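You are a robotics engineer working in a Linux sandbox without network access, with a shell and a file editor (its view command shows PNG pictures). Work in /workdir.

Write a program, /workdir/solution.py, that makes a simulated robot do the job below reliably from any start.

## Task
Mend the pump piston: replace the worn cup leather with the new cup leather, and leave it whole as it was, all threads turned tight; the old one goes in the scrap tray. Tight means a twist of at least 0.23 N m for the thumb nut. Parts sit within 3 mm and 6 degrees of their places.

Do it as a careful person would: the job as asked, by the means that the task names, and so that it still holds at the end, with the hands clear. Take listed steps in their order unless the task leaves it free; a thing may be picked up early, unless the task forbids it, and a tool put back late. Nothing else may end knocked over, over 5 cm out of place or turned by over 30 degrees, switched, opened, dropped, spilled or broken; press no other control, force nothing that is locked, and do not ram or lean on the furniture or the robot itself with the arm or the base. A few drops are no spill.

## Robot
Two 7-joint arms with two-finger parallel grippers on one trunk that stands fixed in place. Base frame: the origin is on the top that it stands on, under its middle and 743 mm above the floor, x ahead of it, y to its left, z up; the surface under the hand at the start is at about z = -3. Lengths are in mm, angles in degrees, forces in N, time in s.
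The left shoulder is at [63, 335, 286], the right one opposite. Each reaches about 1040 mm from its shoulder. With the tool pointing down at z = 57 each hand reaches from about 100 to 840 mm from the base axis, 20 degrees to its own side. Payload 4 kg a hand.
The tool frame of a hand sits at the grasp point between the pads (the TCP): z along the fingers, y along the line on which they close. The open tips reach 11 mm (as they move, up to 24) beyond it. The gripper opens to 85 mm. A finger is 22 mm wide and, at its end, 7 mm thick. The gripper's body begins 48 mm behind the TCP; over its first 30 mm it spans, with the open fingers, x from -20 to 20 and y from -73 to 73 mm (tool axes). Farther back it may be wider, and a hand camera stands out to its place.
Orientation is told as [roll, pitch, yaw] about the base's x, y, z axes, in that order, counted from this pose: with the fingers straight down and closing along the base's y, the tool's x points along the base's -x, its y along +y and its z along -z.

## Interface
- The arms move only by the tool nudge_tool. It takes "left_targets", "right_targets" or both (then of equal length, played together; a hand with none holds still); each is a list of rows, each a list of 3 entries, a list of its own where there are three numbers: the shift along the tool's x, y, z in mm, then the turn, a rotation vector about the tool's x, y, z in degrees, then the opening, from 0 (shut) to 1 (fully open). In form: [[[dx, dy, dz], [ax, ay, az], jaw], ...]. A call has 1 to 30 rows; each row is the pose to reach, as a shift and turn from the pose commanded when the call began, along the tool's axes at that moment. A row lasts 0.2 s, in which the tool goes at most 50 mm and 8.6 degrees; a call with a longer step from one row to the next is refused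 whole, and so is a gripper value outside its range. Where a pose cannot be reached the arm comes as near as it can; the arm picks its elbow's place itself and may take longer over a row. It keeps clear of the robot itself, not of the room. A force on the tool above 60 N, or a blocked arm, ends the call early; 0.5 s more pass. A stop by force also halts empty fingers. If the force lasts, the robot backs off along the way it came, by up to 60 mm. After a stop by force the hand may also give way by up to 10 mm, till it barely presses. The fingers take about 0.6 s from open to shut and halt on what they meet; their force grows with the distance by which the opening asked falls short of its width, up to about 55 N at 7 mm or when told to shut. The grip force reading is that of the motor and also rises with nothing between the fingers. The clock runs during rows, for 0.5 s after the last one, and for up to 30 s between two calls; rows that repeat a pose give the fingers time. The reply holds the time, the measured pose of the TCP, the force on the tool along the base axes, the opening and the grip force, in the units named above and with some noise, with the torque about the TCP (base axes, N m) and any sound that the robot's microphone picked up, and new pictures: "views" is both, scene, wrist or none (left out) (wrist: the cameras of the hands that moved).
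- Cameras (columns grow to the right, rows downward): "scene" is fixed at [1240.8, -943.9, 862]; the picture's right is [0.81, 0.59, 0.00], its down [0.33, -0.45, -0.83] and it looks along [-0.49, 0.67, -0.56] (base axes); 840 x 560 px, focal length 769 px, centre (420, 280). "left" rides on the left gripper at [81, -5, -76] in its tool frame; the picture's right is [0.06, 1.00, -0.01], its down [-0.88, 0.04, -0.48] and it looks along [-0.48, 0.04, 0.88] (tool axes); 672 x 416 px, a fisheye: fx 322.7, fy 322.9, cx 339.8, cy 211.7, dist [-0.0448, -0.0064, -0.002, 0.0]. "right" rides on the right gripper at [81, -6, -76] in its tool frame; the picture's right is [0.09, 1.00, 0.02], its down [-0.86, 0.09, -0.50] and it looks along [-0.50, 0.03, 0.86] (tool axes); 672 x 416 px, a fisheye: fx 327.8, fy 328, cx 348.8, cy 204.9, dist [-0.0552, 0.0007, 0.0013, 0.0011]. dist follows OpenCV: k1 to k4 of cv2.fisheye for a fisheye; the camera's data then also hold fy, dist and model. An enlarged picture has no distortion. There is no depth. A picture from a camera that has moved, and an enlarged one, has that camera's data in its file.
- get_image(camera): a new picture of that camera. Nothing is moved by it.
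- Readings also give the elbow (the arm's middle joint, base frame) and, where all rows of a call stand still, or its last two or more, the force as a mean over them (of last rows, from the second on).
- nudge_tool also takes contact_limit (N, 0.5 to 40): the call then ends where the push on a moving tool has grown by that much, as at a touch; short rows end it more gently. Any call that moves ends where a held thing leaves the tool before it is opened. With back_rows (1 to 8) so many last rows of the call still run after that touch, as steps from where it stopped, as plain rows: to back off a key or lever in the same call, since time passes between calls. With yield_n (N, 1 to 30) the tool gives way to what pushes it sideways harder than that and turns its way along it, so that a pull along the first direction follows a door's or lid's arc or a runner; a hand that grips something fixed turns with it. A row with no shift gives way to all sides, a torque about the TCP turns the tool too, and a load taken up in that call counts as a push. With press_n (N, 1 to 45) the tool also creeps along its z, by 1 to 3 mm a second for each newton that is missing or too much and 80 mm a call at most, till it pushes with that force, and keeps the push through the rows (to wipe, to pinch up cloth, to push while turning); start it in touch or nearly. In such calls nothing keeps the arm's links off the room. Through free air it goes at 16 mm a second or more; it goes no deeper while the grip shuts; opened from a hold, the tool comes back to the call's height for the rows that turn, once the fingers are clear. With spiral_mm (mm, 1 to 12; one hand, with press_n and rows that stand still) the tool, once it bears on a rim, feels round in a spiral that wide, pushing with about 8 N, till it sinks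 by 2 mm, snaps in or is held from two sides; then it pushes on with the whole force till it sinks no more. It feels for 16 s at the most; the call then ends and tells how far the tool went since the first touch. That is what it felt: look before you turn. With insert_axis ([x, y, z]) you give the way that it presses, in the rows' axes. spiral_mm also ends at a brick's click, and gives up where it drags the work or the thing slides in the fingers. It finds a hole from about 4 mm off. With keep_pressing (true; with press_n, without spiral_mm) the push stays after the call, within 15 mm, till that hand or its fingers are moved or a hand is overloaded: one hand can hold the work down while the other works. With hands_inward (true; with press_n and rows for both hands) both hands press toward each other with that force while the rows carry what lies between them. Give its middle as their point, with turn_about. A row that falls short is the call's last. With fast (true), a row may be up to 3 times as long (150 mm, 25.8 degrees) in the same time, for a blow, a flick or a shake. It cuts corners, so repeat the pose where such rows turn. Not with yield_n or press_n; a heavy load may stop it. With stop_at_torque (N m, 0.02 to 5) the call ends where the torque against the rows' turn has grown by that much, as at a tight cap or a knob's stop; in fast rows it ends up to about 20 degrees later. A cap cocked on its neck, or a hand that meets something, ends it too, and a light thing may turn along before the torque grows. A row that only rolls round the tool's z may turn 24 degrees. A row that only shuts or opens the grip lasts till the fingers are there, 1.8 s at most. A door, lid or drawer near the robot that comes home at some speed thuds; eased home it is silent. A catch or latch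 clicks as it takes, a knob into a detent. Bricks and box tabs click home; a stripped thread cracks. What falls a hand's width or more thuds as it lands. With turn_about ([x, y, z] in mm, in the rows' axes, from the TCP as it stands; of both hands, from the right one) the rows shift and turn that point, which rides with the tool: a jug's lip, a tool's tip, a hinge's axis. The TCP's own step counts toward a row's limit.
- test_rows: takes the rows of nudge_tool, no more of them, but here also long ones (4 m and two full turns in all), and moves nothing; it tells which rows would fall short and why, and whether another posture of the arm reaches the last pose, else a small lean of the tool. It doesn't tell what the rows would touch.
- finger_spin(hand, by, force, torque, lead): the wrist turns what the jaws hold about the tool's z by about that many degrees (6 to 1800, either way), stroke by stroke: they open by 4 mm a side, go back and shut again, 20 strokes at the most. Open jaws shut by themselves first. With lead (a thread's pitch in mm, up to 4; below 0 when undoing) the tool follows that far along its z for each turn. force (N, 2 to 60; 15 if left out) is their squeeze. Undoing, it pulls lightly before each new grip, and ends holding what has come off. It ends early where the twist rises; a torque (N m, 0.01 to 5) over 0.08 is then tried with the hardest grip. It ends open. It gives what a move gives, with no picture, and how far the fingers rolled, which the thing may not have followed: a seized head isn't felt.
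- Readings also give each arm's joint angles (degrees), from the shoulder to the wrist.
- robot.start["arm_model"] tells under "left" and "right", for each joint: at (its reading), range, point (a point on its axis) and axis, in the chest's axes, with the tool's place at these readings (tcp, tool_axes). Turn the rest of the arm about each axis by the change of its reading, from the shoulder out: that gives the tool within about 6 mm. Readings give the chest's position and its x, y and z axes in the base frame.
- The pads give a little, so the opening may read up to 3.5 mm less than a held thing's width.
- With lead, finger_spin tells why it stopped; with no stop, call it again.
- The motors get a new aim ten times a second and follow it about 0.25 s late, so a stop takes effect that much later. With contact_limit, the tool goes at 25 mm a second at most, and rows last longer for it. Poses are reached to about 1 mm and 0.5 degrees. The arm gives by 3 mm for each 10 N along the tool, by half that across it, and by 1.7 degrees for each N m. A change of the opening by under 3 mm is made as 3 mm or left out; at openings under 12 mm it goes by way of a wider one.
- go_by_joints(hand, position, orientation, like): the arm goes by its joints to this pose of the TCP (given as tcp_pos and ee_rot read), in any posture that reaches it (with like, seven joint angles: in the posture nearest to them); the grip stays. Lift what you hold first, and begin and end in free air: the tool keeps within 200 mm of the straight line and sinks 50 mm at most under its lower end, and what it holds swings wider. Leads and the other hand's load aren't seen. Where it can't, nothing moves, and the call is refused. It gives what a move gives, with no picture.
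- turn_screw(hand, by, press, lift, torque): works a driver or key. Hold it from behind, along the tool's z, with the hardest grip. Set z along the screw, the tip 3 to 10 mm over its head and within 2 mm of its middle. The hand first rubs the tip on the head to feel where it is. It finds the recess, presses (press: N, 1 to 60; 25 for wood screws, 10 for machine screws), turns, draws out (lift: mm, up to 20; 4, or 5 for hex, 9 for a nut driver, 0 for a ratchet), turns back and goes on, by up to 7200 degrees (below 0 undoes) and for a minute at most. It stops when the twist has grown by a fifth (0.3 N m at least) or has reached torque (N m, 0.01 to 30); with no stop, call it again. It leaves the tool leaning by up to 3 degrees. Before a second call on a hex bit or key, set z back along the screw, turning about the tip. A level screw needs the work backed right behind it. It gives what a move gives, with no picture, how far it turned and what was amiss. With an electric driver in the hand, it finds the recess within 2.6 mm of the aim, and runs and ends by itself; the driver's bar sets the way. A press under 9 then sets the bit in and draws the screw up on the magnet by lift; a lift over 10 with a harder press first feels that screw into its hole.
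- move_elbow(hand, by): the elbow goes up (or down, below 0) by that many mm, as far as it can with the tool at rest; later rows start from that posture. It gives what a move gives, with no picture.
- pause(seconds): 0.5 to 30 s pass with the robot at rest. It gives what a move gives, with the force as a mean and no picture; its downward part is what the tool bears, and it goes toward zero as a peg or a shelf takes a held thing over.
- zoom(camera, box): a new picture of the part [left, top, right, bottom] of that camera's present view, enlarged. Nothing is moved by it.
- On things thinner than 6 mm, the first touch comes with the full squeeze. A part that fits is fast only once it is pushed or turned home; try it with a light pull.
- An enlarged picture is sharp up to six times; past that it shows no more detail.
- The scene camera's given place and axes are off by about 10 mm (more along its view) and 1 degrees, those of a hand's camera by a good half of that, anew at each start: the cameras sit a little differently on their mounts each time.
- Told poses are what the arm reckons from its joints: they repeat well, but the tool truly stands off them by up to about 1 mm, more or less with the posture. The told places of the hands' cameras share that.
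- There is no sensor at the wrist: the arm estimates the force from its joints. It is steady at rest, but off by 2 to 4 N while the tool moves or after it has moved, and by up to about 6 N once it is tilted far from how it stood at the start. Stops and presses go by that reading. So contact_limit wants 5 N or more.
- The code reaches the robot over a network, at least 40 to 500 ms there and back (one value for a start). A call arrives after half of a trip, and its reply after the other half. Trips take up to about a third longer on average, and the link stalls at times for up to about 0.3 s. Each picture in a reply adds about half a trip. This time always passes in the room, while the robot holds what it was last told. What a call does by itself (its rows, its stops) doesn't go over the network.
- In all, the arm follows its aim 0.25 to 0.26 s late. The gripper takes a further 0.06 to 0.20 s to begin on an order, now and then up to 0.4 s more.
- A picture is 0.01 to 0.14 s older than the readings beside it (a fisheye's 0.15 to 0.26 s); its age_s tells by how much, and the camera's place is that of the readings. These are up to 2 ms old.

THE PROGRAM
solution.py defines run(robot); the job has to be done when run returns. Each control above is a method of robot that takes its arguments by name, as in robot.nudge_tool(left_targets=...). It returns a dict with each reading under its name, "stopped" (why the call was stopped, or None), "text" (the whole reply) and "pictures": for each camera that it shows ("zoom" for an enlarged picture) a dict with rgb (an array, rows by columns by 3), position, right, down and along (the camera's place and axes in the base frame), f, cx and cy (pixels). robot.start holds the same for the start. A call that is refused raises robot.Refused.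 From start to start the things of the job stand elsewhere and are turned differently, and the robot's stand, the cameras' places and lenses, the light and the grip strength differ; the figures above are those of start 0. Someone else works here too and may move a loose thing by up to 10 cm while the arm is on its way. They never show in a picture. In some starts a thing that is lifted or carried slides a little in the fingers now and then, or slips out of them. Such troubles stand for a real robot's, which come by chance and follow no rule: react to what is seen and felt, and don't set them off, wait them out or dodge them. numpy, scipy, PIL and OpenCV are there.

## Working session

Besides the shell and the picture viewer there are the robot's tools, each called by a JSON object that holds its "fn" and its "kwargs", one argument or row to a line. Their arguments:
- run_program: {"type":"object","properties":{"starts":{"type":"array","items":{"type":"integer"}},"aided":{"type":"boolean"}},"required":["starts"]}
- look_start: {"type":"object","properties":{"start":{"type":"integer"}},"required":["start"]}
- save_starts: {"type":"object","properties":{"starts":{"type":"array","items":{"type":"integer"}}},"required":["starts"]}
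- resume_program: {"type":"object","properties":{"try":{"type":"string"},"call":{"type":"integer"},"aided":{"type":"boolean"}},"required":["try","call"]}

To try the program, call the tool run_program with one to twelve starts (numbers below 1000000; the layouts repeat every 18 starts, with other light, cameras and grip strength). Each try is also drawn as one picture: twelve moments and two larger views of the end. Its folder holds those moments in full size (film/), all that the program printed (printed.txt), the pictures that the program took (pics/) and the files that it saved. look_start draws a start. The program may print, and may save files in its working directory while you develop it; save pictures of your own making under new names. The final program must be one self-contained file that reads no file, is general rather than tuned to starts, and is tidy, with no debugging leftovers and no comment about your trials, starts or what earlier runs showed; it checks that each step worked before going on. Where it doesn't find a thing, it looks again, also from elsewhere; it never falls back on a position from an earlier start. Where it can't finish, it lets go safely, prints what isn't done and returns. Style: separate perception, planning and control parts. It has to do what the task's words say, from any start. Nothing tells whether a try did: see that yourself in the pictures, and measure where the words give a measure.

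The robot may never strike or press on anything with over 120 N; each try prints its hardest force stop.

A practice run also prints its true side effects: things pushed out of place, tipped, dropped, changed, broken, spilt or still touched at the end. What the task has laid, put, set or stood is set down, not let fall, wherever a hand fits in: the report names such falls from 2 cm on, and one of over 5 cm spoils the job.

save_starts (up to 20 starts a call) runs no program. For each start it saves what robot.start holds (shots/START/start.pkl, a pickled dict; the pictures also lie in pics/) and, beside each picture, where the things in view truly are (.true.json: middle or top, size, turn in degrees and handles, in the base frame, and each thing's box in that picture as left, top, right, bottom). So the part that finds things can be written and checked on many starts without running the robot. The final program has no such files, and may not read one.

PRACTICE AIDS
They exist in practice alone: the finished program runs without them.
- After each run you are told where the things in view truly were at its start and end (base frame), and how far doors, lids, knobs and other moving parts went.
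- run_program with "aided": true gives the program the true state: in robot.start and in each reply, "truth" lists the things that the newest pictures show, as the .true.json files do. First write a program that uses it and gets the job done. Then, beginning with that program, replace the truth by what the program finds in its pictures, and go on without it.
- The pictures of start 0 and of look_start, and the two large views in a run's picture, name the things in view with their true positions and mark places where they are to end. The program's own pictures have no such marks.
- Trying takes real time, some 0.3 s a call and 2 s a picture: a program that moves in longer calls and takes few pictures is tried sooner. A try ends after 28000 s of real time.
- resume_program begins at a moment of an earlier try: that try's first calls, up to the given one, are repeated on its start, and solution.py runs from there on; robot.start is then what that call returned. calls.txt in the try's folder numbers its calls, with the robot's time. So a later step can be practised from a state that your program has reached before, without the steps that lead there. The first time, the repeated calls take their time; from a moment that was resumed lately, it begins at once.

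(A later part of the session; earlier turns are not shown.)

```bash
cd /workdir && cat dev/src/12_parts.py dev/src/14_table.py
```

```text
@dataclass(frozen=True, eq=False)
class Part:
    """A part of the piston at scale 1."""
    name: str
    tubes: tuple
    seat: float                    # height of its foot over the table when it is on the rod
    hue: tuple
    width: float                   # where it is gripped
    pinch: float                   # height over its foot at which it is gripped
    tilt: float = 0.0              # of the tool, so that the palm passes the rod
    spread: float = 16.0           # how far over its width the fingers open
    squeeze: float = FULL_OPENING  # how far under its width the fingers are told to go
    side: float = 90.0             # the lean of its axis when it lies on its side
    either_way: bool = False       # whether its two faces are alike

    def solid(self, foot, scale, axis=UP):
        return Solid(scale * np.array(self.tubes), foot, axis)

    def shows_as(self, view, solid):
        return clearness(view, solid) > 0.45 and self.likeness(hue_of(view, solid)) > 0.4

    def likeness(self, hue):
        """How well a hue fits the part, from 0 to 1."""
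        return float(np.nan_to_num(np.exp(-(np.linalg.norm(hue - self.hue) / 0.55) ** 4)))


WORN = Part("worn cup leather", ((24.7, 27.3, 0, 16.4), (5.4, 23.6, 0, 3.9)), 26.8, (0.05, -0.05), 55, 9,
            tilt=40, spread=22, squeeze=6)
NEW = replace(WORN, name="new cup leather", hue=(0.42, -0.6))
FOLLOWER = Part("brass follower", ((5.4, 22.5, 0, 5.8), (5.4, 13.45, 5.8, 23)), 30.5, (0.25, -0.7), 27, 19,
                spread=11, side=118)
RUBBER = Part("valve rubber", ((5.6, 17.25, 0, 7.7),), 53.5, (0.75, 0.0), 34.5, 7, squeeze=4, either_way=True)
WEIGHT = Part("valve weight", ((5.7, 12.4, 0, 12.3),), 61.3, (0.1, -0.05), 25, 7.5, either_way=True)
CAGE = Part("valve cage", ((19.3, 22.5, 0, 5.5), (5.5, 22.5, 45, 49), (5.5, 10.5, 49, 58.9)),
            36.3, (-0.15, -0.12), 21, 55.5)
NUT = Part("thumb nut", ((5.3, 15.35, 4.4, 14.3), (5.3, 9.5, 0, 4.4)), 95.2, (0.25, -0.7), 31, 8)
STACK = (FOLLOWER, RUBBER, WEIGHT, CAGE, NUT)


@dataclass(frozen=True, eq=False)
class Piston:
    """Where the rod's axis meets the table, the piston's scale, and how far the nut is from tight."""
    foot: np.ndarray
    scale: float = 1.03
    slack: float = 1.0

    @property
    def table(self):
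        return self.foot[2]

    @property
    def rod(self):
        return Solid(self.scale * np.array([(0, 4.8, 26.8, 109.5)]), self.foot, UP)

    @property
    def stand(self):
        return Solid(self.scale * np.array([(0, 36, 0, 26.8)]), self.foot, UP)

    @property
    def top(self):
        return self.rod.at(self.rod.height)

    def seated(self, part):
        return part.solid(self.foot + UP * (self.scale * part.seat + self.slack * (part is NUT)), self.scale)

    def outside(self):
        """What shows of the whole piston, as one solid: nut, cage roof and the leather's wall."""
        tubes = [np.add(part.tubes[k], [0, 0, part.seat, part.seat]) for part, k in ((NUT, 0), (CAGE, 1), (WORN, 0))]
        return Solid(self.scale * np.array(tubes), self.foot, UP)


def part_in(view, part, guess, reach, rise, lean=0.01):
    """A part's solid where an enlarged picture shows it near a guess, or None."""
    solid = located(view, guess, reach, rise, lean)
    return solid if part.shows_as(view, solid) else None


def levelled(part, solid):
    """A measured solid, made exactly level if it nearly is, and face up if the part's faces are alike."""
    axis = solid.axis * (-1 if part.either_way and solid.axis[2] < 0 else 1)
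    turned = replace(solid, axis=np.sign(axis[2]) * UP if abs(axis[2]) > 0.99 else axis)
    return turned.moved(solid.middle - turned.middle)


def bars_wave(view, cage):
    """A complex number whose angle is four times the bearing of each of an upright cage's four bars."""
    angles = bearing(view.eye - cage.foot) + np.arange(-45, 45)
    wall = np.array([[cage.at(share * cage.height) + 0.94 * cage.radius * level(angle)
                      for share in np.linspace(0.25, 0.55, 8)] for angle in angles])
    unlike = np.linalg.norm(hue(view.lookup(view.tones, wall)) - hue_of(view, cage), axis=2).mean(1)
    bar = unlike < 0.65 * unlike.min() + 0.35 * np.median(unlike)
    return np.exp(4j * np.radians(angles[bar])).mean()


def piston_colours(view, piston):
    """How well the nut's brass stands out from the cage's green, from 0 to 1."""
    nut = piston.seated(NUT)
    contrast = np.subtract(NUT.hue, CAGE.hue)
    seen = hue_of(view, nut) - hue_of(view.past(nut), piston.seated(CAGE))
    return float(np.clip(np.nan_to_num(2 * seen @ contrast / (contrast @ contrast)), 0, 1))


def likely_pistons(view, guess, reach):
    """Places within reach of a guess where a picture may show the piston, the best first."""
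    view = view.coarsened(guess.top, 1.0)
    shifts, scores = scanned(view, guess.outside(), reach)
    found = [(scores[k], replace(guess, foot=guess.foot + shifts[k])) for k in best_apart(shifts, scores, 12, 30)]
    return [piston for _, piston in sorted(found, key=lambda one: -one[0] * (0.5 + piston_colours(view, one[1])))]


def piston_in(view, guess, reach):
    """The piston as one enlarged picture shows it, or None."""
    for piston in likely_pistons(view, guess, reach)[:2]:
        outside = located(view, piston.outside(), 6, 30, lean=1.0)
        piston = replace(piston, foot=outside.at(outside.height) - UP * outside.height)
        if clearness(view, outside) > 0.5 and piston_colours(view, piston) > 0.5:
            return piston
    return None


def calibrated(sightings, finely=True):
    """The hand camera's mounting error and the piston, from pairs of a view and the piston in it."""
    spread = np.array([4, 4, 8, 0.5, 0.5, 0.5, 50, 50, 50, 0.06, 2])
    first = np.r_[np.zeros(6), sightings[-1][1].foot, Piston.scale, Piston.slack]

    def misses(x):
        rows = [(x - first) / spread]
        for view, seen in sightings:
            true_view, sight = view.corrected(x[:6]), (seen.top - view.eye) @ view.axes / seen.scale
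            miss = (Piston(x[6:9], x[9]).top - true_view.eye) @ true_view.axes - sight * x[9]
            rows.append((miss - 0.85 * unit(sight) * (miss @ unit(sight))) / (0.003 * np.linalg.norm(sight)))
        return np.concatenate(rows)

    def pairs(x):
        piston = Piston(x[6:9], x[9], x[10])
        nut, under = piston.seated(NUT), replace(piston.outside(), tubes=piston.outside().tubes[1:])
        views = [view.corrected(x[:6]) for view, _ in sightings]
        return [(view.past(piston.rod), nut) for view in views] + [(view.past(nut, piston.rod), under) for view in views]

    x = least_squares(misses, first).x
    if finely:
        x = adjusted(pairs, x, spread)
    return x[:6], Piston(x[6:9], x[9], x[10])


TALLEST = 300.0  # taken for the height of whatever no view has seen past
TRAY_FLOOR, TRAY_RIM = 4.0, 26.0
PLATE = np.array([130.0, 80.0, 10.0])  # under the piston, at scale 1


def level_grid(centre, reach, step):
    """Points on the level of a centre, as rows by columns by 3."""
    x, y = np.meshgrid(span(reach, step), span(reach, step))
    return centre + np.dstack([x, y, 0 * x])


def round_about(view, piston):
    """Points on the table round the piston that a view shows."""
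    points = np.array([piston.foot + radius * level(angle) for radius in range(100, 300, 10) for angle in range(0, 360, 4)])
    return points[view.shows(points)]


def hue_off_table(view, piston):
    """Per pixel, how its hue differs from the table's."""
    hues = hue(cv2.GaussianBlur(view.tones, (0, 0), 1.0))
    return hues - np.median(view.lookup(hues, round_about(view, piston)), axis=0)


def bare_table(view, piston):
    """The pixels of a wide view that show the bare table top."""
    steep = np.linalg.norm(ndimage.gaussian_gradient_magnitude(view.tones, 0.7, axes=(0, 1)), axis=2) > 0.085
    alike = np.linalg.norm(hue_off_table(view, piston) / [0.06, 0.13], axis=2) < 1
    patches, _ = ndimage.label(ndimage.binary_opening(alike & ~steep, iterations=3))
    counts = np.bincount(view.lookup(patches, round_about(view, piston)))
    large = np.flatnonzero(counts[1:] > 0.08 * counts.sum()) + 1
    return ndimage.binary_dilation(np.isin(patches, large))


@dataclass(frozen=True, eq=False)
class Oblong:
    """A plate or tray: the middle of its floor, its sides, the first side's bearing, and its rim over the floor."""
    p: np.ndarray
    size: np.ndarray
    heading: float
    rim: float = 0.0

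    def inset(self, points):
        """How far inside the outline the points lie."""
        local = (points - self.p) @ np.column_stack([level(self.heading), level(self.heading + 90)])
        return (self.size / 2 - np.abs(local)).min(-1)


def tray_in(view, piston):
    """The tray as a blue-grey oblong that a wide view shows whole, or None."""
    grid = level_grid(piston.foot, 520, 2.0)
    blue = hue_off_table(view, piston) @ [-1, 1]
    foot, rim = (view.lookup(blue, grid + z * UP) for z in (0, TRAY_RIM))
    found = []
    for least in np.arange(0.1, 0.8, 0.08):
        mask = ndimage.binary_fill_holes(foot > least) & ndimage.binary_fill_holes(rim > least)
        mask = cv2.morphologyEx(np.uint8(mask), cv2.MORPH_OPEN, cv2.getStructuringElement(cv2.MORPH_ELLIPSE, (9, 9)))
        for contour in cv2.findContours(mask, cv2.RETR_EXTERNAL, cv2.CHAIN_APPROX_NONE)[0]:
            middle, sides, heading = cv2.minAreaRect(contour)
            tray = Oblong(grid[0, 0] + at_height(np.multiply(middle, 2), TRAY_FLOOR), np.multiply(sides, 2),
                          heading, TRAY_RIM - TRAY_FLOOR)
            if 80 < tray.size.min() < 130 and 100 < tray.size.max() < 165:
                full, inset = cv2.contourArea(contour) / np.prod(sides), tray.inset(grid)
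                shade = np.median(foot[inset > 0])
                if full > 0.86 and shade > 0.22 and view.shows(grid[inset > -4] + TRAY_RIM * UP).all():
                    found.append((shade + full - abs(least / shade - 0.3), tray))
    return max(found, key=lambda one: one[0], default=(0, None))[1]


class Bench:
    """What is known of the table: the piston, the tray, the parts' places, and how high the rest may be."""

    def __init__(self, piston, views):
        self.piston, self.tray = piston, None
        self.places = {part: piston.seated(part) for part in (WORN, *STACK)}
        self.grid = level_grid(piston.foot, 520, 10.0)
        self.heights = np.full(self.grid.shape[:2], TALLEST)
        for view in views:
            self.take_in(view)
        size = piston.scale * PLATE
        plates = [Oblong(piston.foot + size * UP, size[:2], heading) for heading in range(0, 180, 2)]
        self.plate = max(plates, key=lambda plate: np.mean(self.heights[plate.inset(self.grid) > -4] > 0))
        self.heights[self.plate.inset(self.grid) > -30] = 0

    def away_from(self, p):
        return np.linalg.norm((self.grid - p)[..., :2], axis=2)

    def take_in(self, view):
        """Lower the heights to where a wide view sees the table past them, and note the tray."""
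        bare = np.pad(bare_table(view, self.piston)[1:-1, 1:-1], 1)
        for z in np.arange(0, TALLEST, 10.0):
            self.heights[view.lookup(bare, self.grid + z * UP) & (self.heights > z)] = z
        tray = tray_in(view, self.piston)
        if tray:
            self.tray = tray
            self.heights[tray.inset(self.grid) > -15] = 0

    def place(self, part, solid):
        self.places[part] = solid
        self.heights[self.away_from(solid.middle) < solid.radius + 13 + solid.height / 2 * (solid.lean > 30)] = 0

    def on_rod(self, part):
        return part in self.places and apart(self.places[part].middle, self.piston.foot) < 8

    def in_the_open(self, solid):
        """Whether there is mostly bare table round a solid, unlike round a picture on the leaflet."""
        return np.mean(self.heights[np.abs(self.away_from(solid.middle) - solid.radius - 25) < 10] < 45) > 0.6

    def floors(self, p, reach):
        """The point at each height at which something within reach of it may rest."""
        raised = [at_height(p, floor.p[2]) for floor in (self.plate, self.tray) if floor.inset(p) > -reach]
        return [at_height(p, self.piston.table), *raised]

    def changed_spots(self, before, now, part):
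        """Where a part may have come to lie between two wide views from one place, the likeliest first."""
        grid = level_grid(self.piston.foot + 10 * UP, 450, 3.0)
        points = grid.reshape(-1, 3)
        change = now.lookup(now.tones, grid) - before.lookup(before.tones, grid)
        change -= ndimage.median_filter(change, (25, 25, 1))
        change = ndimage.gaussian_filter(ndimage.grey_opening(np.linalg.norm(change, axis=2), 3).clip(0, 0.5), 3)
        known = [self.piston.outside(), self.piston.rod, *self.places.values()]
        grown = [replace(solid, tubes=np.array([(0, solid.radius + 4, 0, solid.height + 4)])) for solid in known]
        scores = change.ravel() * before.shows(points) * now.past(*grown).shows(points)
        found = []
        for k in best_apart(points, scores, 10, 45):
            patch = points[np.linalg.norm(points - points[k], axis=1) < 14]
            if self.in_the_open(part.solid(points[k], 1.0)):
                found.append((scores[k] * part.likeness(np.median(hue(now.lookup(now.tones, patch)), axis=0)), points[k]))
        return [spot for score, spot in sorted(found, key=lambda one: -one[0]) if score > 0.06]

    def likely_places(self, view, part):
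        """Where a wide view may show a part on the table, the best first."""
        solid = part.solid(self.piston.foot, self.piston.scale)
        shifts, scores = scanned(view, solid, 420)
        for taken in [self.piston.rod, *self.places.values()]:
            scores[np.linalg.norm((solid.foot + shifts - taken.foot)[:, :2], axis=1) < 30] = 0
        found = [(scores[k], solid.moved(shifts[k])) for k in best_apart(shifts, scores, 12, 20)]
        found = [(score * part.likeness(hue_of(view, solid)), solid) for score, solid in found if self.in_the_open(solid)]
        return [solid for score, solid in sorted(found, key=lambda one: -one[0]) if score > 0.25]
```

```bash
cd /workdir && cat dev/src/20_planning.py dev/src/22_grips.py
```

```text
# ======================================================================================
# Planning
# ======================================================================================

HIGH = 370.0  # a little above the height at which the hands start


def subdivided(path, step, turn_step=7.5):
    """The poses along a path, without its first, at most a step apart."""
    poses = []
    for a, b in zip(path, path[1:]):
        swing = np.hypot(b.heading - a.heading, b.tilt - a.tilt)
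        count = int(max(np.linalg.norm(b.p - a.p) / step, swing / turn_step)) + 1
        poses += [between(a, b, (k + 1) / count) for k in range(count)]
    return poses


def between(a, b, share):
    return Pose(a.p + share * (b.p - a.p), a.heading + share * (b.heading - a.heading),
                a.tilt + share * (b.tilt - a.tilt))


class ArmModel:
    """What an arm reaches with its elbow up, and where its links are then."""

    def __init__(self, start, side):
        model = start["arm_model"][side]
        chest, chest_axes = np.array(start["chest position"]), np.array(start["chest axes"])
        points = chest + np.array(model["point"]) @ chest_axes
        self.shoulder = at_height(points[0], points[1][2])
        self.upper = np.linalg.norm(points[3] - points[1])
        self.fore = np.linalg.norm(points[5] - points[3])
        self.hand = np.linalg.norm(chest + np.array(model["tcp"]) @ chest_axes - points[5])
        self.sense = float(np.sign(model["axis"][0][2]))

    def azimuth(self, p):
        return bearing(p - self.shoulder)

    def unwound(self, pose, joints=None):
        """The pose with its heading counted so that turning to it keeps off the wrist's stop."""
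        middle = self.azimuth(pose.p)
        if joints is not None:
            middle += self.sense * (joints[6] + joints[4] * np.cos(np.radians(joints[5])))
        return replace(pose, heading=middle + wrap(pose.heading - middle))

    def links(self, pose):
        """The places of the elbow and the wrist, or None out of reach."""
        wrist = pose.p - self.hand * pose.axes[:, 2]
        span = np.linalg.norm(wrist - self.shoulder)
        if not 270 < span < self.upper + self.fore - 8 or apart(wrist, self.shoulder) < 150:
            return None
        way = (wrist - self.shoulder) / span
        along = (self.upper ** 2 - self.fore ** 2 + span ** 2) / (2 * span)
        rise = unit(UP - way * way[2]) * np.sqrt(self.upper ** 2 - along ** 2)
        return self.shoulder + along * way + rise, wrist

    def posture(self, pose, bend=1):
        """The seven joint angles at a pose, with the wrist bent one way (1) or the other (-1)."""
        links = self.links(pose)
        if links is None:
            return None
        elbow, wrist = links
        azimuth = self.azimuth(wrist)
        upper, fore, side = unit(elbow - self.shoulder), unit(wrist - elbow), level(azimuth + 90)
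        x, y, z = pose.axes.T
        under = np.cross(side, fore)
        roll = bearing([bend * z @ under, -bend * z @ side])
        bent = np.cos(np.radians(roll)) * under - np.sin(np.radians(roll)) * side
        hinge = np.cross(fore, bent)
        return np.array([self.sense * azimuth, bearing([upper[2], upper @ level(azimuth)]), 0.0,
                         angle_between(upper, fore), self.sense * roll, bearing([z @ fore, z @ bent]),
                         self.sense * bearing([-y @ hinge, x @ hinge])])

    def reaches(self, pose, bend=1):
        """Whether the arm takes the pose well away from its stops and from a straight wrist."""
        joints = self.posture(pose, bend)
        return joints is not None and abs(joints[1]) < 115 and 14 < abs(joints[5]) < 108 and abs(joints[6]) < 160

    def follows(self, poses):
        """Whether the arm gets through the poses, after the first few, with no jump of its wrist."""
        postures = [self.posture(pose) for pose in poses]
        if any(joints is None or abs(joints[5]) < 8 or abs(joints[6]) > 170 for joints in postures):
            return False
        return np.abs(np.diff(postures, axis=0)[:, 6]).max(initial=0) < 90

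    def drawn_in(self, pose):
        """The pose, moved toward or away from the shoulder as little as it takes to reach it."""
        outward = level(self.azimuth(pose.p))
        moved = (pose.shifted(by * outward) for by in sorted(range(-400, 201, 10), key=abs))
        return next((pose for pose in moved if self.reaches(pose)), pose)

    def arc(self, a, b):
        """Poses from a to b that swing round the shoulder."""
        first, last = self.azimuth(a.p), self.azimuth(b.p)
        poses = []
        for share in np.linspace(0, 1, len(subdivided([a, b], 25.0, 15.0)) + 1):
            radius = (1 - share) * apart(a.p, self.shoulder) + share * apart(b.p, self.shoulder)
            pose = between(a, b, share)
            poses.append(replace(pose, p=at_height(self.shoulder + radius * level(first + share * (last - first)), pose.p[2])))
        return poses

    @property
    def rest(self):
        """A pose high up on the arm's own side."""
        azimuth = 0.0 if self.shoulder[1] > 0 else -15.0
        return Pose(at_height(self.shoulder + 450 * level(azimuth), HIGH), azimuth)


def column(p, radius, low, high):
    """Points on an upright cylinder's wall and top."""
    rings = [(radius, z) for z in np.arange(high, low, -15)] + [(r, high) for r in np.arange(0.1, radius, 10)]
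    return np.array([at_height(p, z) + r * level(angle) for r, z in rings
                     for angle in np.linspace(0, 360, int(r) + 2)])


def cloud_of(solid):
    """Points on the outside of a solid."""
    first, second = across(solid.axis)
    points = np.vstack([column(np.zeros(3), outer, low - 1, high) for _, outer, low, high in solid.tubes])
    return solid.foot + points @ np.array([first, second, solid.axis])


def robot_cloud(arms):
    """Points on the mast and on the arms' pedestals."""
    return np.vstack([column(np.zeros(3), 30, 0, 700), column(np.zeros(3), 70, 0, 150)]
                     + [column(arm.shoulder, 65, 0, arm.shoulder[2] + 60) for arm in arms])


def hand_boxes(opening, load=None):
    """The hand and its wrist, and a load given in the tool frame, as boxes."""
    boxes = [finger_boxes(opening), BODY_BOXES]
    if load is not None:
        points = cloud_of(load)
        boxes.append([(points.min(0), points.max(0))])
    return np.vstack(boxes)


def gap(pose, boxes, cloud, most=60.0):
    """The least distance from boxes in the tool frame to points; below zero inside them."""
    points = (cloud - pose.p) @ pose.axes
    points = points[((points > boxes[:, 0].min(0) - most) & (points < boxes[:, 1].max(0) + most)).all(1), None]
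    outside = np.maximum(boxes[:, 0] - points, points - boxes[:, 1])
    return float((np.linalg.norm(outside.clip(0), axis=2) + outside.max(2).clip(None, 0)).min(initial=most))


def ways(arm, start, goal, sloping):
    """Ways up, over and down to a goal, the more direct first; sloping ones keep as low as they can."""
    lower, upper = sorted((start, goal), key=lambda end: end.p[2])
    low, high = min(lower.p[2], HIGH), min(upper.p[2], HIGH)
    for z in [*np.arange(high, HIGH + 25, 25), *np.arange(high - 40, low, -40)]:
        tops = [replace(end, p=at_height(end.p, z)) for end in (start, goal)]
        over = arm.arc(*tops)
        for level_part in (55, 95) if sloping and z == high else ():
            yield [pose.raised(-np.clip(2 * (apart(pose.p, upper.p) - level_part), 0, z - low)) for pose in over]
        yield over
        if max(abs(start.tilt), abs(goal.tilt)) > 5:
            upright = arm.arc(*(replace(top, tilt=0) for top in tops))
            yield [tops[0], *upright, tops[1]]
            yield upright


def route(arm, start, goal, boxes, cloud, sloping=False, margin=20.0):
    """The first way to a goal that keeps a margin, or else the clearest; None if all are blocked."""
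    wanted = min(margin, *(room - 0.25 * abs(room) for room in (gap(start, boxes, cloud), gap(goal, boxes, cloud))))
    clearest, best = min(wanted, 0), None
    for way in ways(arm, start, goal, sloping):
        way = [arm.drawn_in(pose) if pose.p[2] > min(start.p[2], goal.p[2]) + 30 else pose
               for pose in subdivided([start, *way, goal], 30.0, 15.0)]
        room = min(gap(pose, boxes, cloud, margin) for pose in way) if arm.follows(way) else -np.inf
        if room > clearest:
            clearest, best = room, [start, *way, goal]
        if room >= wanted:
            break
    return best


def lookout(arm, target, turned, height):
    """A pose at a height whose camera, turned from the arm's direction, has a target well in view."""
    heading = arm.azimuth(target) + turned
    back = 0.4 * (height + 76 - target[2]) - 81
    return arm.drawn_in(Pose(at_height(target + back * level(heading), height), heading))


def hand_cloud(pose, opening):
    """Points all through a hand."""
    points = [list(itertools.product(*(np.linspace(a, b, int((b - a) / 16) + 2) for a, b in box.T)))
              for box in hand_boxes(opening)]
    return pose.p + np.vstack(points) @ pose.axes.T


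def limb_cloud(*joints):
    """Points round the links between an arm's joints."""
    links = [Solid(np.array([(0, 55, -40, np.linalg.norm(b - a) + 40)]), a, unit(b - a))
             for a, b in zip(joints, joints[1:])]
    return np.vstack([cloud_of(link)[::3] for link in links])


def resting_cloud(arm):
    return np.vstack([hand_cloud(arm.rest, FULL_OPENING), limb_cloud(arm.shoulder, *arm.links(arm.rest))])


def clutter_cloud(bench, past_edge=True):
    """Points on the skin of the bench's heights, with or without those past the table's edge."""
    heights = bench.heights
    if not past_edge:
        hull = cv2.convexHull(np.argwhere(heights.T == 0))
        heights = heights * cv2.fillConvexPoly(np.zeros(heights.shape), hull, 1)
    lowest = ndimage.minimum_filter(heights, 3)
    return np.vstack([(bench.grid + (heights - depth)[..., None] * UP)[(heights > depth) & (heights - depth >= lowest)]
                      for depth in np.arange(0, TALLEST, 15)])


def oblong_cloud(oblong):
    """Points on a plate's top or a tray's rim."""
    points = level_grid(oblong.p, 120, 4.0)
    inset = oblong.inset(points)
    return points[(inset > 0) & (inset < (6 if oblong.rim else np.inf))] + oblong.rim * UP


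def bench_cloud(bench, but=np.full(3, 1e6), past_edge=True):
    """Points on all that stands on the table, but for what stands at one place."""
    solids = [bench.piston.stand, bench.piston.rod, *bench.places.values()]
    clouds = [cloud_of(solid) for solid in solids if apart(solid.middle, but) > 8]
    clouds += [oblong_cloud(floor) for floor in (bench.plate, bench.tray) if floor and floor.inset(but) < 1.5 * floor.rim]
    return np.vstack([clutter_cloud(bench, past_edge), *clouds])


HEADINGS = np.arange(-180.0, 180.0, 10.0)
TILTS = -42.0, 58.0  # between these the hand keeps off the table


def gripping(part, solid, scale, heading, tilt):
    """The pose at which the fingertips pinch an upright part."""
    pose = Pose(solid.at(scale * part.pinch), heading, tilt)
    return pose.shifted(pose.axes @ [tilt / 8, 0, 5 - tip_reach(scale * part.width)])


def gripping_fallen(solid, heading, tilt):
    """The pose at which the fingertips pinch a fallen part across its widest ring."""
    _, radius, low, high = max(solid.tubes, key=lambda tube: (tube[1], tube[3]))
    pinch, aside = solid.at((low + high) / 2), tilt / 8 * (abs(solid.axis[2]) > 0.8)
    corner = 5 * np.cos(np.radians(tilt)) + (11 - abs(aside)) * abs(np.sin(np.radians(tilt)))
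    pose = Pose(at_height(pinch, max(pinch[2], solid.lowest + corner + 2)), heading, tilt)
    return pose.shifted(pose.axes @ [aside, 0, 5 - tip_reach(2 * radius)])


def grip_choices(part, solid, scale):
    """Groups of poses for gripping a part, the most useful first.

    A fallen part is righted by tilting the hand about the line on which its fingers close, from
    upside down by way of its side. The last group only serves to carry a part to a better place.
    """
    if solid.lean < 1:
        return [[gripping(part, solid, scale, heading, tilt) for heading in HEADINGS]
                for tilt in (part.tilt, 40 - part.tilt)]
    swing = solid.lean - part.side * (solid.lean > part.side + 12)
    towards = HEADINGS if solid.lean > 179 else [bearing(solid.axis)]
    ends = [(max(min(TILTS[1] - 8 - swing + spare, 0), TILTS[0]), min(max(TILTS[0] + 2 + swing - spare, 0), TILTS[1]))
            for spare in (0, 18 * (swing < 100 and solid.lean < 125))]
    groups = [[(0, ahead), (180, back)] for ahead, back in ends] + [itertools.product((0, 180), (0, -20, 25))]
    return [[gripping_fallen(solid, toward + turned, tilt) for turned, tilt in group for toward in towards]
            for group in groups]


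def in_tool(solid, p, axes):
    """A gripped solid in the tool frame; the fingers centre it and turn it square."""
    load = solid.moved(-p, axes.T, p)
    square = replace(load, axis=unit(load.axis * [1, 0, 1]))
    return square.moved(load.middle * [1, 0, 1] - square.middle)


def upright_tilt(load):
    return bearing([-load.axis[2], load.axis[0]])


def is_ready(part, load, scale):
    """Whether a part is held as it has to be for its final place."""
    pose = gripping(part, part.solid(np.zeros(3), scale), scale, 0, part.tilt)
    return abs(upright_tilt(load) - part.tilt) < 4 and np.linalg.norm(pose.p + pose.axes @ load.foot) < 4


def resting_tilt(part, load):
    """The tilt at which to set a load down: upright if that can be, else on its side or upside down."""
    for lean, spare in ((0, 22), (part.side, 8), (-part.side, 8), (180, 22)):
        tilt = wrap(upright_tilt(load) + lean)
        if abs(np.clip(tilt, *TILTS) - tilt) <= spare:
            return float(np.clip(tilt, *TILTS))
    return float(np.clip(upright_tilt(load), *TILTS))


def placings(load, spot, tilt, headings=HEADINGS):
    """The poses at which a load rests on a spot."""
    poses = [Pose(np.zeros(3), heading, tilt) for heading in headings]
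    loads = [load.moved(pose.p, pose.axes) for pose in poses]
    return [pose.shifted(there.resting(spot).foot - there.foot) for pose, there in zip(poses, loads)]


def settled(solid):
    """A solid as it stands once it has dropped flat onto the face that it nearly lies on."""
    if abs(solid.axis[2]) < 0.9:
        return solid
    return replace(solid, axis=np.sign(solid.axis[2]) * UP).resting(at_height(solid.middle, solid.lowest))


def ranked(arm, poses, lift, boxes, cloud, liked=None):
    """The poses that the arm can come down to by a lift, by room, an easy wrist and a liked heading."""
    merits = []
    for pose in poses:
        descent = [pose.raised(share * lift) for share in (1, 0.5, 0)]
        if all(map(arm.reaches, descent)):
            room = min(gap(there, boxes, cloud, 25.0) for there in descent)
            roll, bend, spin = np.abs(arm.posture(pose)[4:])
            cost = 0.03 * (roll + spin) + 0.3 * max(0, 38 - bend) + 0.1 * max(0, spin - 120)
            if liked is not None:
                cost += 0.12 * abs(wrap(pose.heading - liked, 180))
            if room > 2:
                merits.append((room - cost, pose))
    for _, pose in sorted(merits, key=lambda one: -one[0]):
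        if route(arm, arm.rest, arm.unwound(pose.raised(lift)), boxes, cloud):
            yield pose


def roomiest(*arguments):
    return next(ranked(*arguments), None)


def grip_width(part, solid, scale):
    return scale * part.width if solid.lean < 1 else 2 * solid.radius


def parking_spots(bench, solid, cloud, near):
    """Places on the table for a part, the best first: with room all round, and near a point."""
    spots = np.array([bench.piston.foot + radius * level(angle) for radius in range(90, 250, 12) for angle in HEADINGS])
    room = KDTree(cloud[cloud[:, 2] < bench.piston.table + 120, :2]).query(spots[:, :2])[0] - solid.radius
    merit = np.minimum(room, 48 + 0.6 * solid.height) - 0.12 * np.linalg.norm((spots - near)[:, :2], axis=1)
    return spots[best_apart(spots, (room > 15) * (merit + 100), 40, 25)]


@dataclass(frozen=True, eq=False)
class Parting:
    """How two hands part the follower from the worn leather that clings to it.

    The puller takes the follower from above and lifts both. The holder, with its wrist bent
    backward, comes down its way and in from the side, holds the leather back, and lowers it.
    """
    LIFT = 30.0
    pull: Pose
    way: list
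    hold: Pose
    lowered: Pose

    def room(self, cloud):
        poses = subdivided([*self.way, self.hold, self.lowered, self.way[-1]], 30.0)
        return min(gap(pose, hand_boxes(FULL_OPENING), cloud, 25.0) for pose in poses)


def holding(piston, lift, heading, tilt, back=12.0):
    """The pose for gripping the lifted leather from the side."""
    pose = Pose(piston.seated(WORN).at(piston.scale * WORN.pinch + lift), heading, tilt)
    return pose.shifted(-back * pose.axes[:, 2])


def planned_parting(holder, puller, piston, cloud):
    """The parting with most room that both arms reach."""
    plans = []
    for turned, askew in itertools.product(range(25, 101, 5), (-45, 45)):
        heading = holder.azimuth(piston.foot) + turned
        ready = holding(piston, Parting.LIFT, heading, 80, back=70)
        plan = Parting(gripping(FOLLOWER, piston.seated(FOLLOWER), piston.scale, heading + askew, 0),
                       [Pose(at_height(ready.p - 55 * level(heading), 300), heading, 75), ready.raised(90), ready],
                       holding(piston, Parting.LIFT, heading, 80), holding(piston, 10, heading, 72))
        if (all(holder.reaches(pose, -1) for pose in [*plan.way, plan.hold, plan.lowered])
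                and puller.reaches(plan.pull) and puller.reaches(plan.pull.raised(100))):
            plans.append((plan.room(cloud) - 0.1 * abs(turned - 55) - 0.02 * abs(puller.posture(plan.pull)[6]), plan))
    if not plans:
        raise Trouble("the two hands do not both reach the piston")
    return max(plans, key=lambda one: one[0])[1]
```

```bash
cd /workdir && cat dev/src/30_control.py
```

```text
# ======================================================================================
# Control
# ======================================================================================

TOOL_DOWN = np.diag([-1.0, 1.0, -1.0])


class Hand:
    """One arm with its gripper. Rows count from the commanded pose, so that is kept here."""

    MAX_ROWS = 30
    MAX_CALL_TURN = 150

    def __init__(self, robot, side):
        self.robot, self.side = robot, side
        self.reading = robot.start
        self.opening = min(self.width, FULL_OPENING)
        self.aim_p, self.aim_axes = self.p, self.axes
        self.arm = ArmModel(robot.start, side)
        self.first_view = View.of(robot.start["pictures"][side], (self.p, self.axes, self.width))
        self.camera_error = np.zeros(6)
        self.part = self.load = None  # what it holds, and that part's solid in the tool frame

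    def read(self, name):
        return np.array(self.reading[f"{self.side}_{name}"], float)

    @property
    def p(self):
        return self.read("tcp_pos")

    @property
    def axes(self):
        return Rotation.from_euler("xyz", self.read("ee_rot"), degrees=True).as_matrix() @ TOOL_DOWN

    @property
    def pose(self):
        return Pose.of(self.aim_p, self.aim_axes)

    @property
    def width(self):
        return float(self.read("width"))

    @property
    def grips(self):
        return self.read("grip_force") > 1.5 and self.width > 14

    @property
    def carried(self):
        return self.load.moved(self.p, self.axes)

    @property
    def boxes(self):
        return hand_boxes(self.width if self.part else self.opening, self.load)

    @property
    def cloud(self):
        wrist = self.p - self.arm.hand * self.axes[:, 2]
        return np.vstack([hand_cloud(self.pose, self.width), limb_cloud(self.arm.shoulder, self.read("elbow"), wrist)])

    @property
    def joints(self):
        return self.read("joint angles")

    def call(self, control, **arguments):
        """Run a control that moves the hand by itself."""
        self.reading = getattr(self.robot, control)(hand=self.side, **arguments)
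        self.aim_p, self.aim_axes = self.p, self.axes
        self.opening = 0.0 if self.read("grip_force") > 5 else self.width
        return self.reading

    def follow(self, poses, bound=False, **options):
        """Go through poses, one row each. Returns why the motion was stopped, or None."""
        poses = list(poses)
        while poses:
            rows = list(itertools.takewhile(lambda row: np.linalg.norm(row[1]) < self.MAX_CALL_TURN,
                                            map(self._row, poses[:self.MAX_ROWS])))
            batch, poses = poses[:len(rows)], poses[len(rows):]
            self.reading = self.robot.nudge_tool(**{f"{self.side}_targets": rows}, **options)
            stopped = self.reading["stopped"]
            if "out of reach" in self.reading["text"]:
                stopped = stopped or "out of reach"
            self._keep_aim(batch, stopped or "press_n" in options, bound and stopped != "out of reach")
            if stopped:
                return stopped
        return None

    def _row(self, pose):
        return [(self.aim_axes.T @ (pose.p - self.aim_p)).tolist(),
                turn_vector(self.aim_axes.T @ pose.axes).tolist(),
                float(np.clip(self.opening / FULL_OPENING, 0, 1))]

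    def _keep_aim(self, batch, cut_short, bound):
        """Reckon the commanded pose after a call, and draw it toward the measured one."""
        if cut_short:
            last = min(batch, key=lambda pose: np.linalg.norm(pose.p - self.p))
            way = unit(batch[-1].p - self.aim_p)
            aim = last.p + way * (way @ (self.p - last.p))
        else:
            last, aim = batch[-1], batch[-1].p
        miss, twist = self.p - aim, turn_vector(self.axes @ last.axes.T)
        if bound:
            miss, twist = np.zeros(3), np.zeros(3)
        self.aim_p = aim + miss * (0.25 if np.linalg.norm(miss) < 2.5 else 1.0)
        self.aim_axes = turn(twist * (0.25 if np.linalg.norm(twist) < 1.2 else 1.0)) @ last.axes

    def go(self, *goals, step=30.0, turn_step=7.5, settle=0, **options):
        """Go through goals on straight lines; a goal's heading counts from the one before."""
        start = replace(self.pose, heading=goals[0].heading - wrap(goals[0].heading - self.pose.heading))
        return self.follow(subdivided([start, *goals], step, turn_step) + [goals[-1]] * settle, **options)

    def move(self, *goals, **options):
        """Go through free air, where a stop or a lost part is a mishap."""
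        stopped = self.go(*goals, **options)
        self.check_hold()
        if stopped:
            raise Trouble(f"the {self.side} hand was stopped: {stopped}")

    def check_hold(self):
        if self.part and not self.grips:
            raise Trouble(f"the {self.part.name} slipped out of the fingers")

    def home_in(self, pose):
        """Go to a pose close by, and take up what the arm falls short of it."""
        for _ in range(2):
            self.aim_p, self.aim_axes = self.p, self.axes
            self.move(pose, settle=1)
            if apart(self.p, pose.p) < 0.3:
                break

    def lower_to(self, z, **options):
        self.go(self.pose.raised(z - self.pose.p[2]), bound=True, **options)
        self.check_hold()

    def feel_for_hole(self):
        self.follow([self.pose] * 2, press_n=8, spiral_mm=4, insert_axis=(self.axes.T @ -UP).tolist())
        self.check_hold()

    def comes_along(self, pull):
        """Whether what the fingers hold follows a short pull upward; if not, the pull is taken back."""
        before = self.p[2]
        self.go(self.pose.raised(pull), bound=True, settle=1)
        if self.p[2] - before > pull / 2:
            return True
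        self.go(self.pose.raised(-pull), bound=True)
        return False

    def spin(self, middle, turned, z, **options):
        """Roll the upright tool to a heading so far from a middle one, and meanwhile go to a height."""
        start = replace(self.pose, heading=middle + wrap(self.pose.heading - middle))
        return self.follow(subdivided([start, Pose(at_height(start.p, z), middle + turned)], 30, 22), **options)

    def swing_to(self, pose, bend=1):
        """Go to a pose in free air by the joints, into the posture with the elbow up."""
        orientation = Rotation.from_matrix(pose.axes @ TOOL_DOWN).as_euler("xyz", degrees=True)
        self.call("go_by_joints", position=pose.p.tolist(), orientation=orientation.tolist(),
                  like=self.arm.posture(pose, bend).tolist())

    def raise_elbow(self):
        if abs(self.joints[2]) > 20:
            self.call("move_elbow", by=300)

    def look(self, target=None, radius=50.0):
        """The hand camera's whole picture, or the part of it round a target, enlarged."""
        if target is None:
            picture = self.robot.get_image(camera=self.side)["pictures"][self.side]
        else:
            p, axes, _ = self.first_view.hand
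            view, target = self.first_view.corrected(self.camera_error), p + axes @ self.axes.T @ (target - self.p)
            half = min(radius * view.pixels_per_mm(target), view.size.min() / 2)
            middle = np.clip(view.project(target), half, view.size - half)
            picture = self.robot.zoom(camera=self.side, box=[*(middle - half), *(middle + half)])["pictures"]["zoom"]
        return View.of(picture, (self.p, self.axes, self.width)).corrected(self.camera_error)

    def set_opening(self, opening):
        self.opening = float(np.clip(opening, 0, FULL_OPENING))
        row = [[0, 0, 0], [0, 0, 0], self.opening / FULL_OPENING]
        self.reading = self.robot.nudge_tool(**{f"{self.side}_targets": [row, row]})
```

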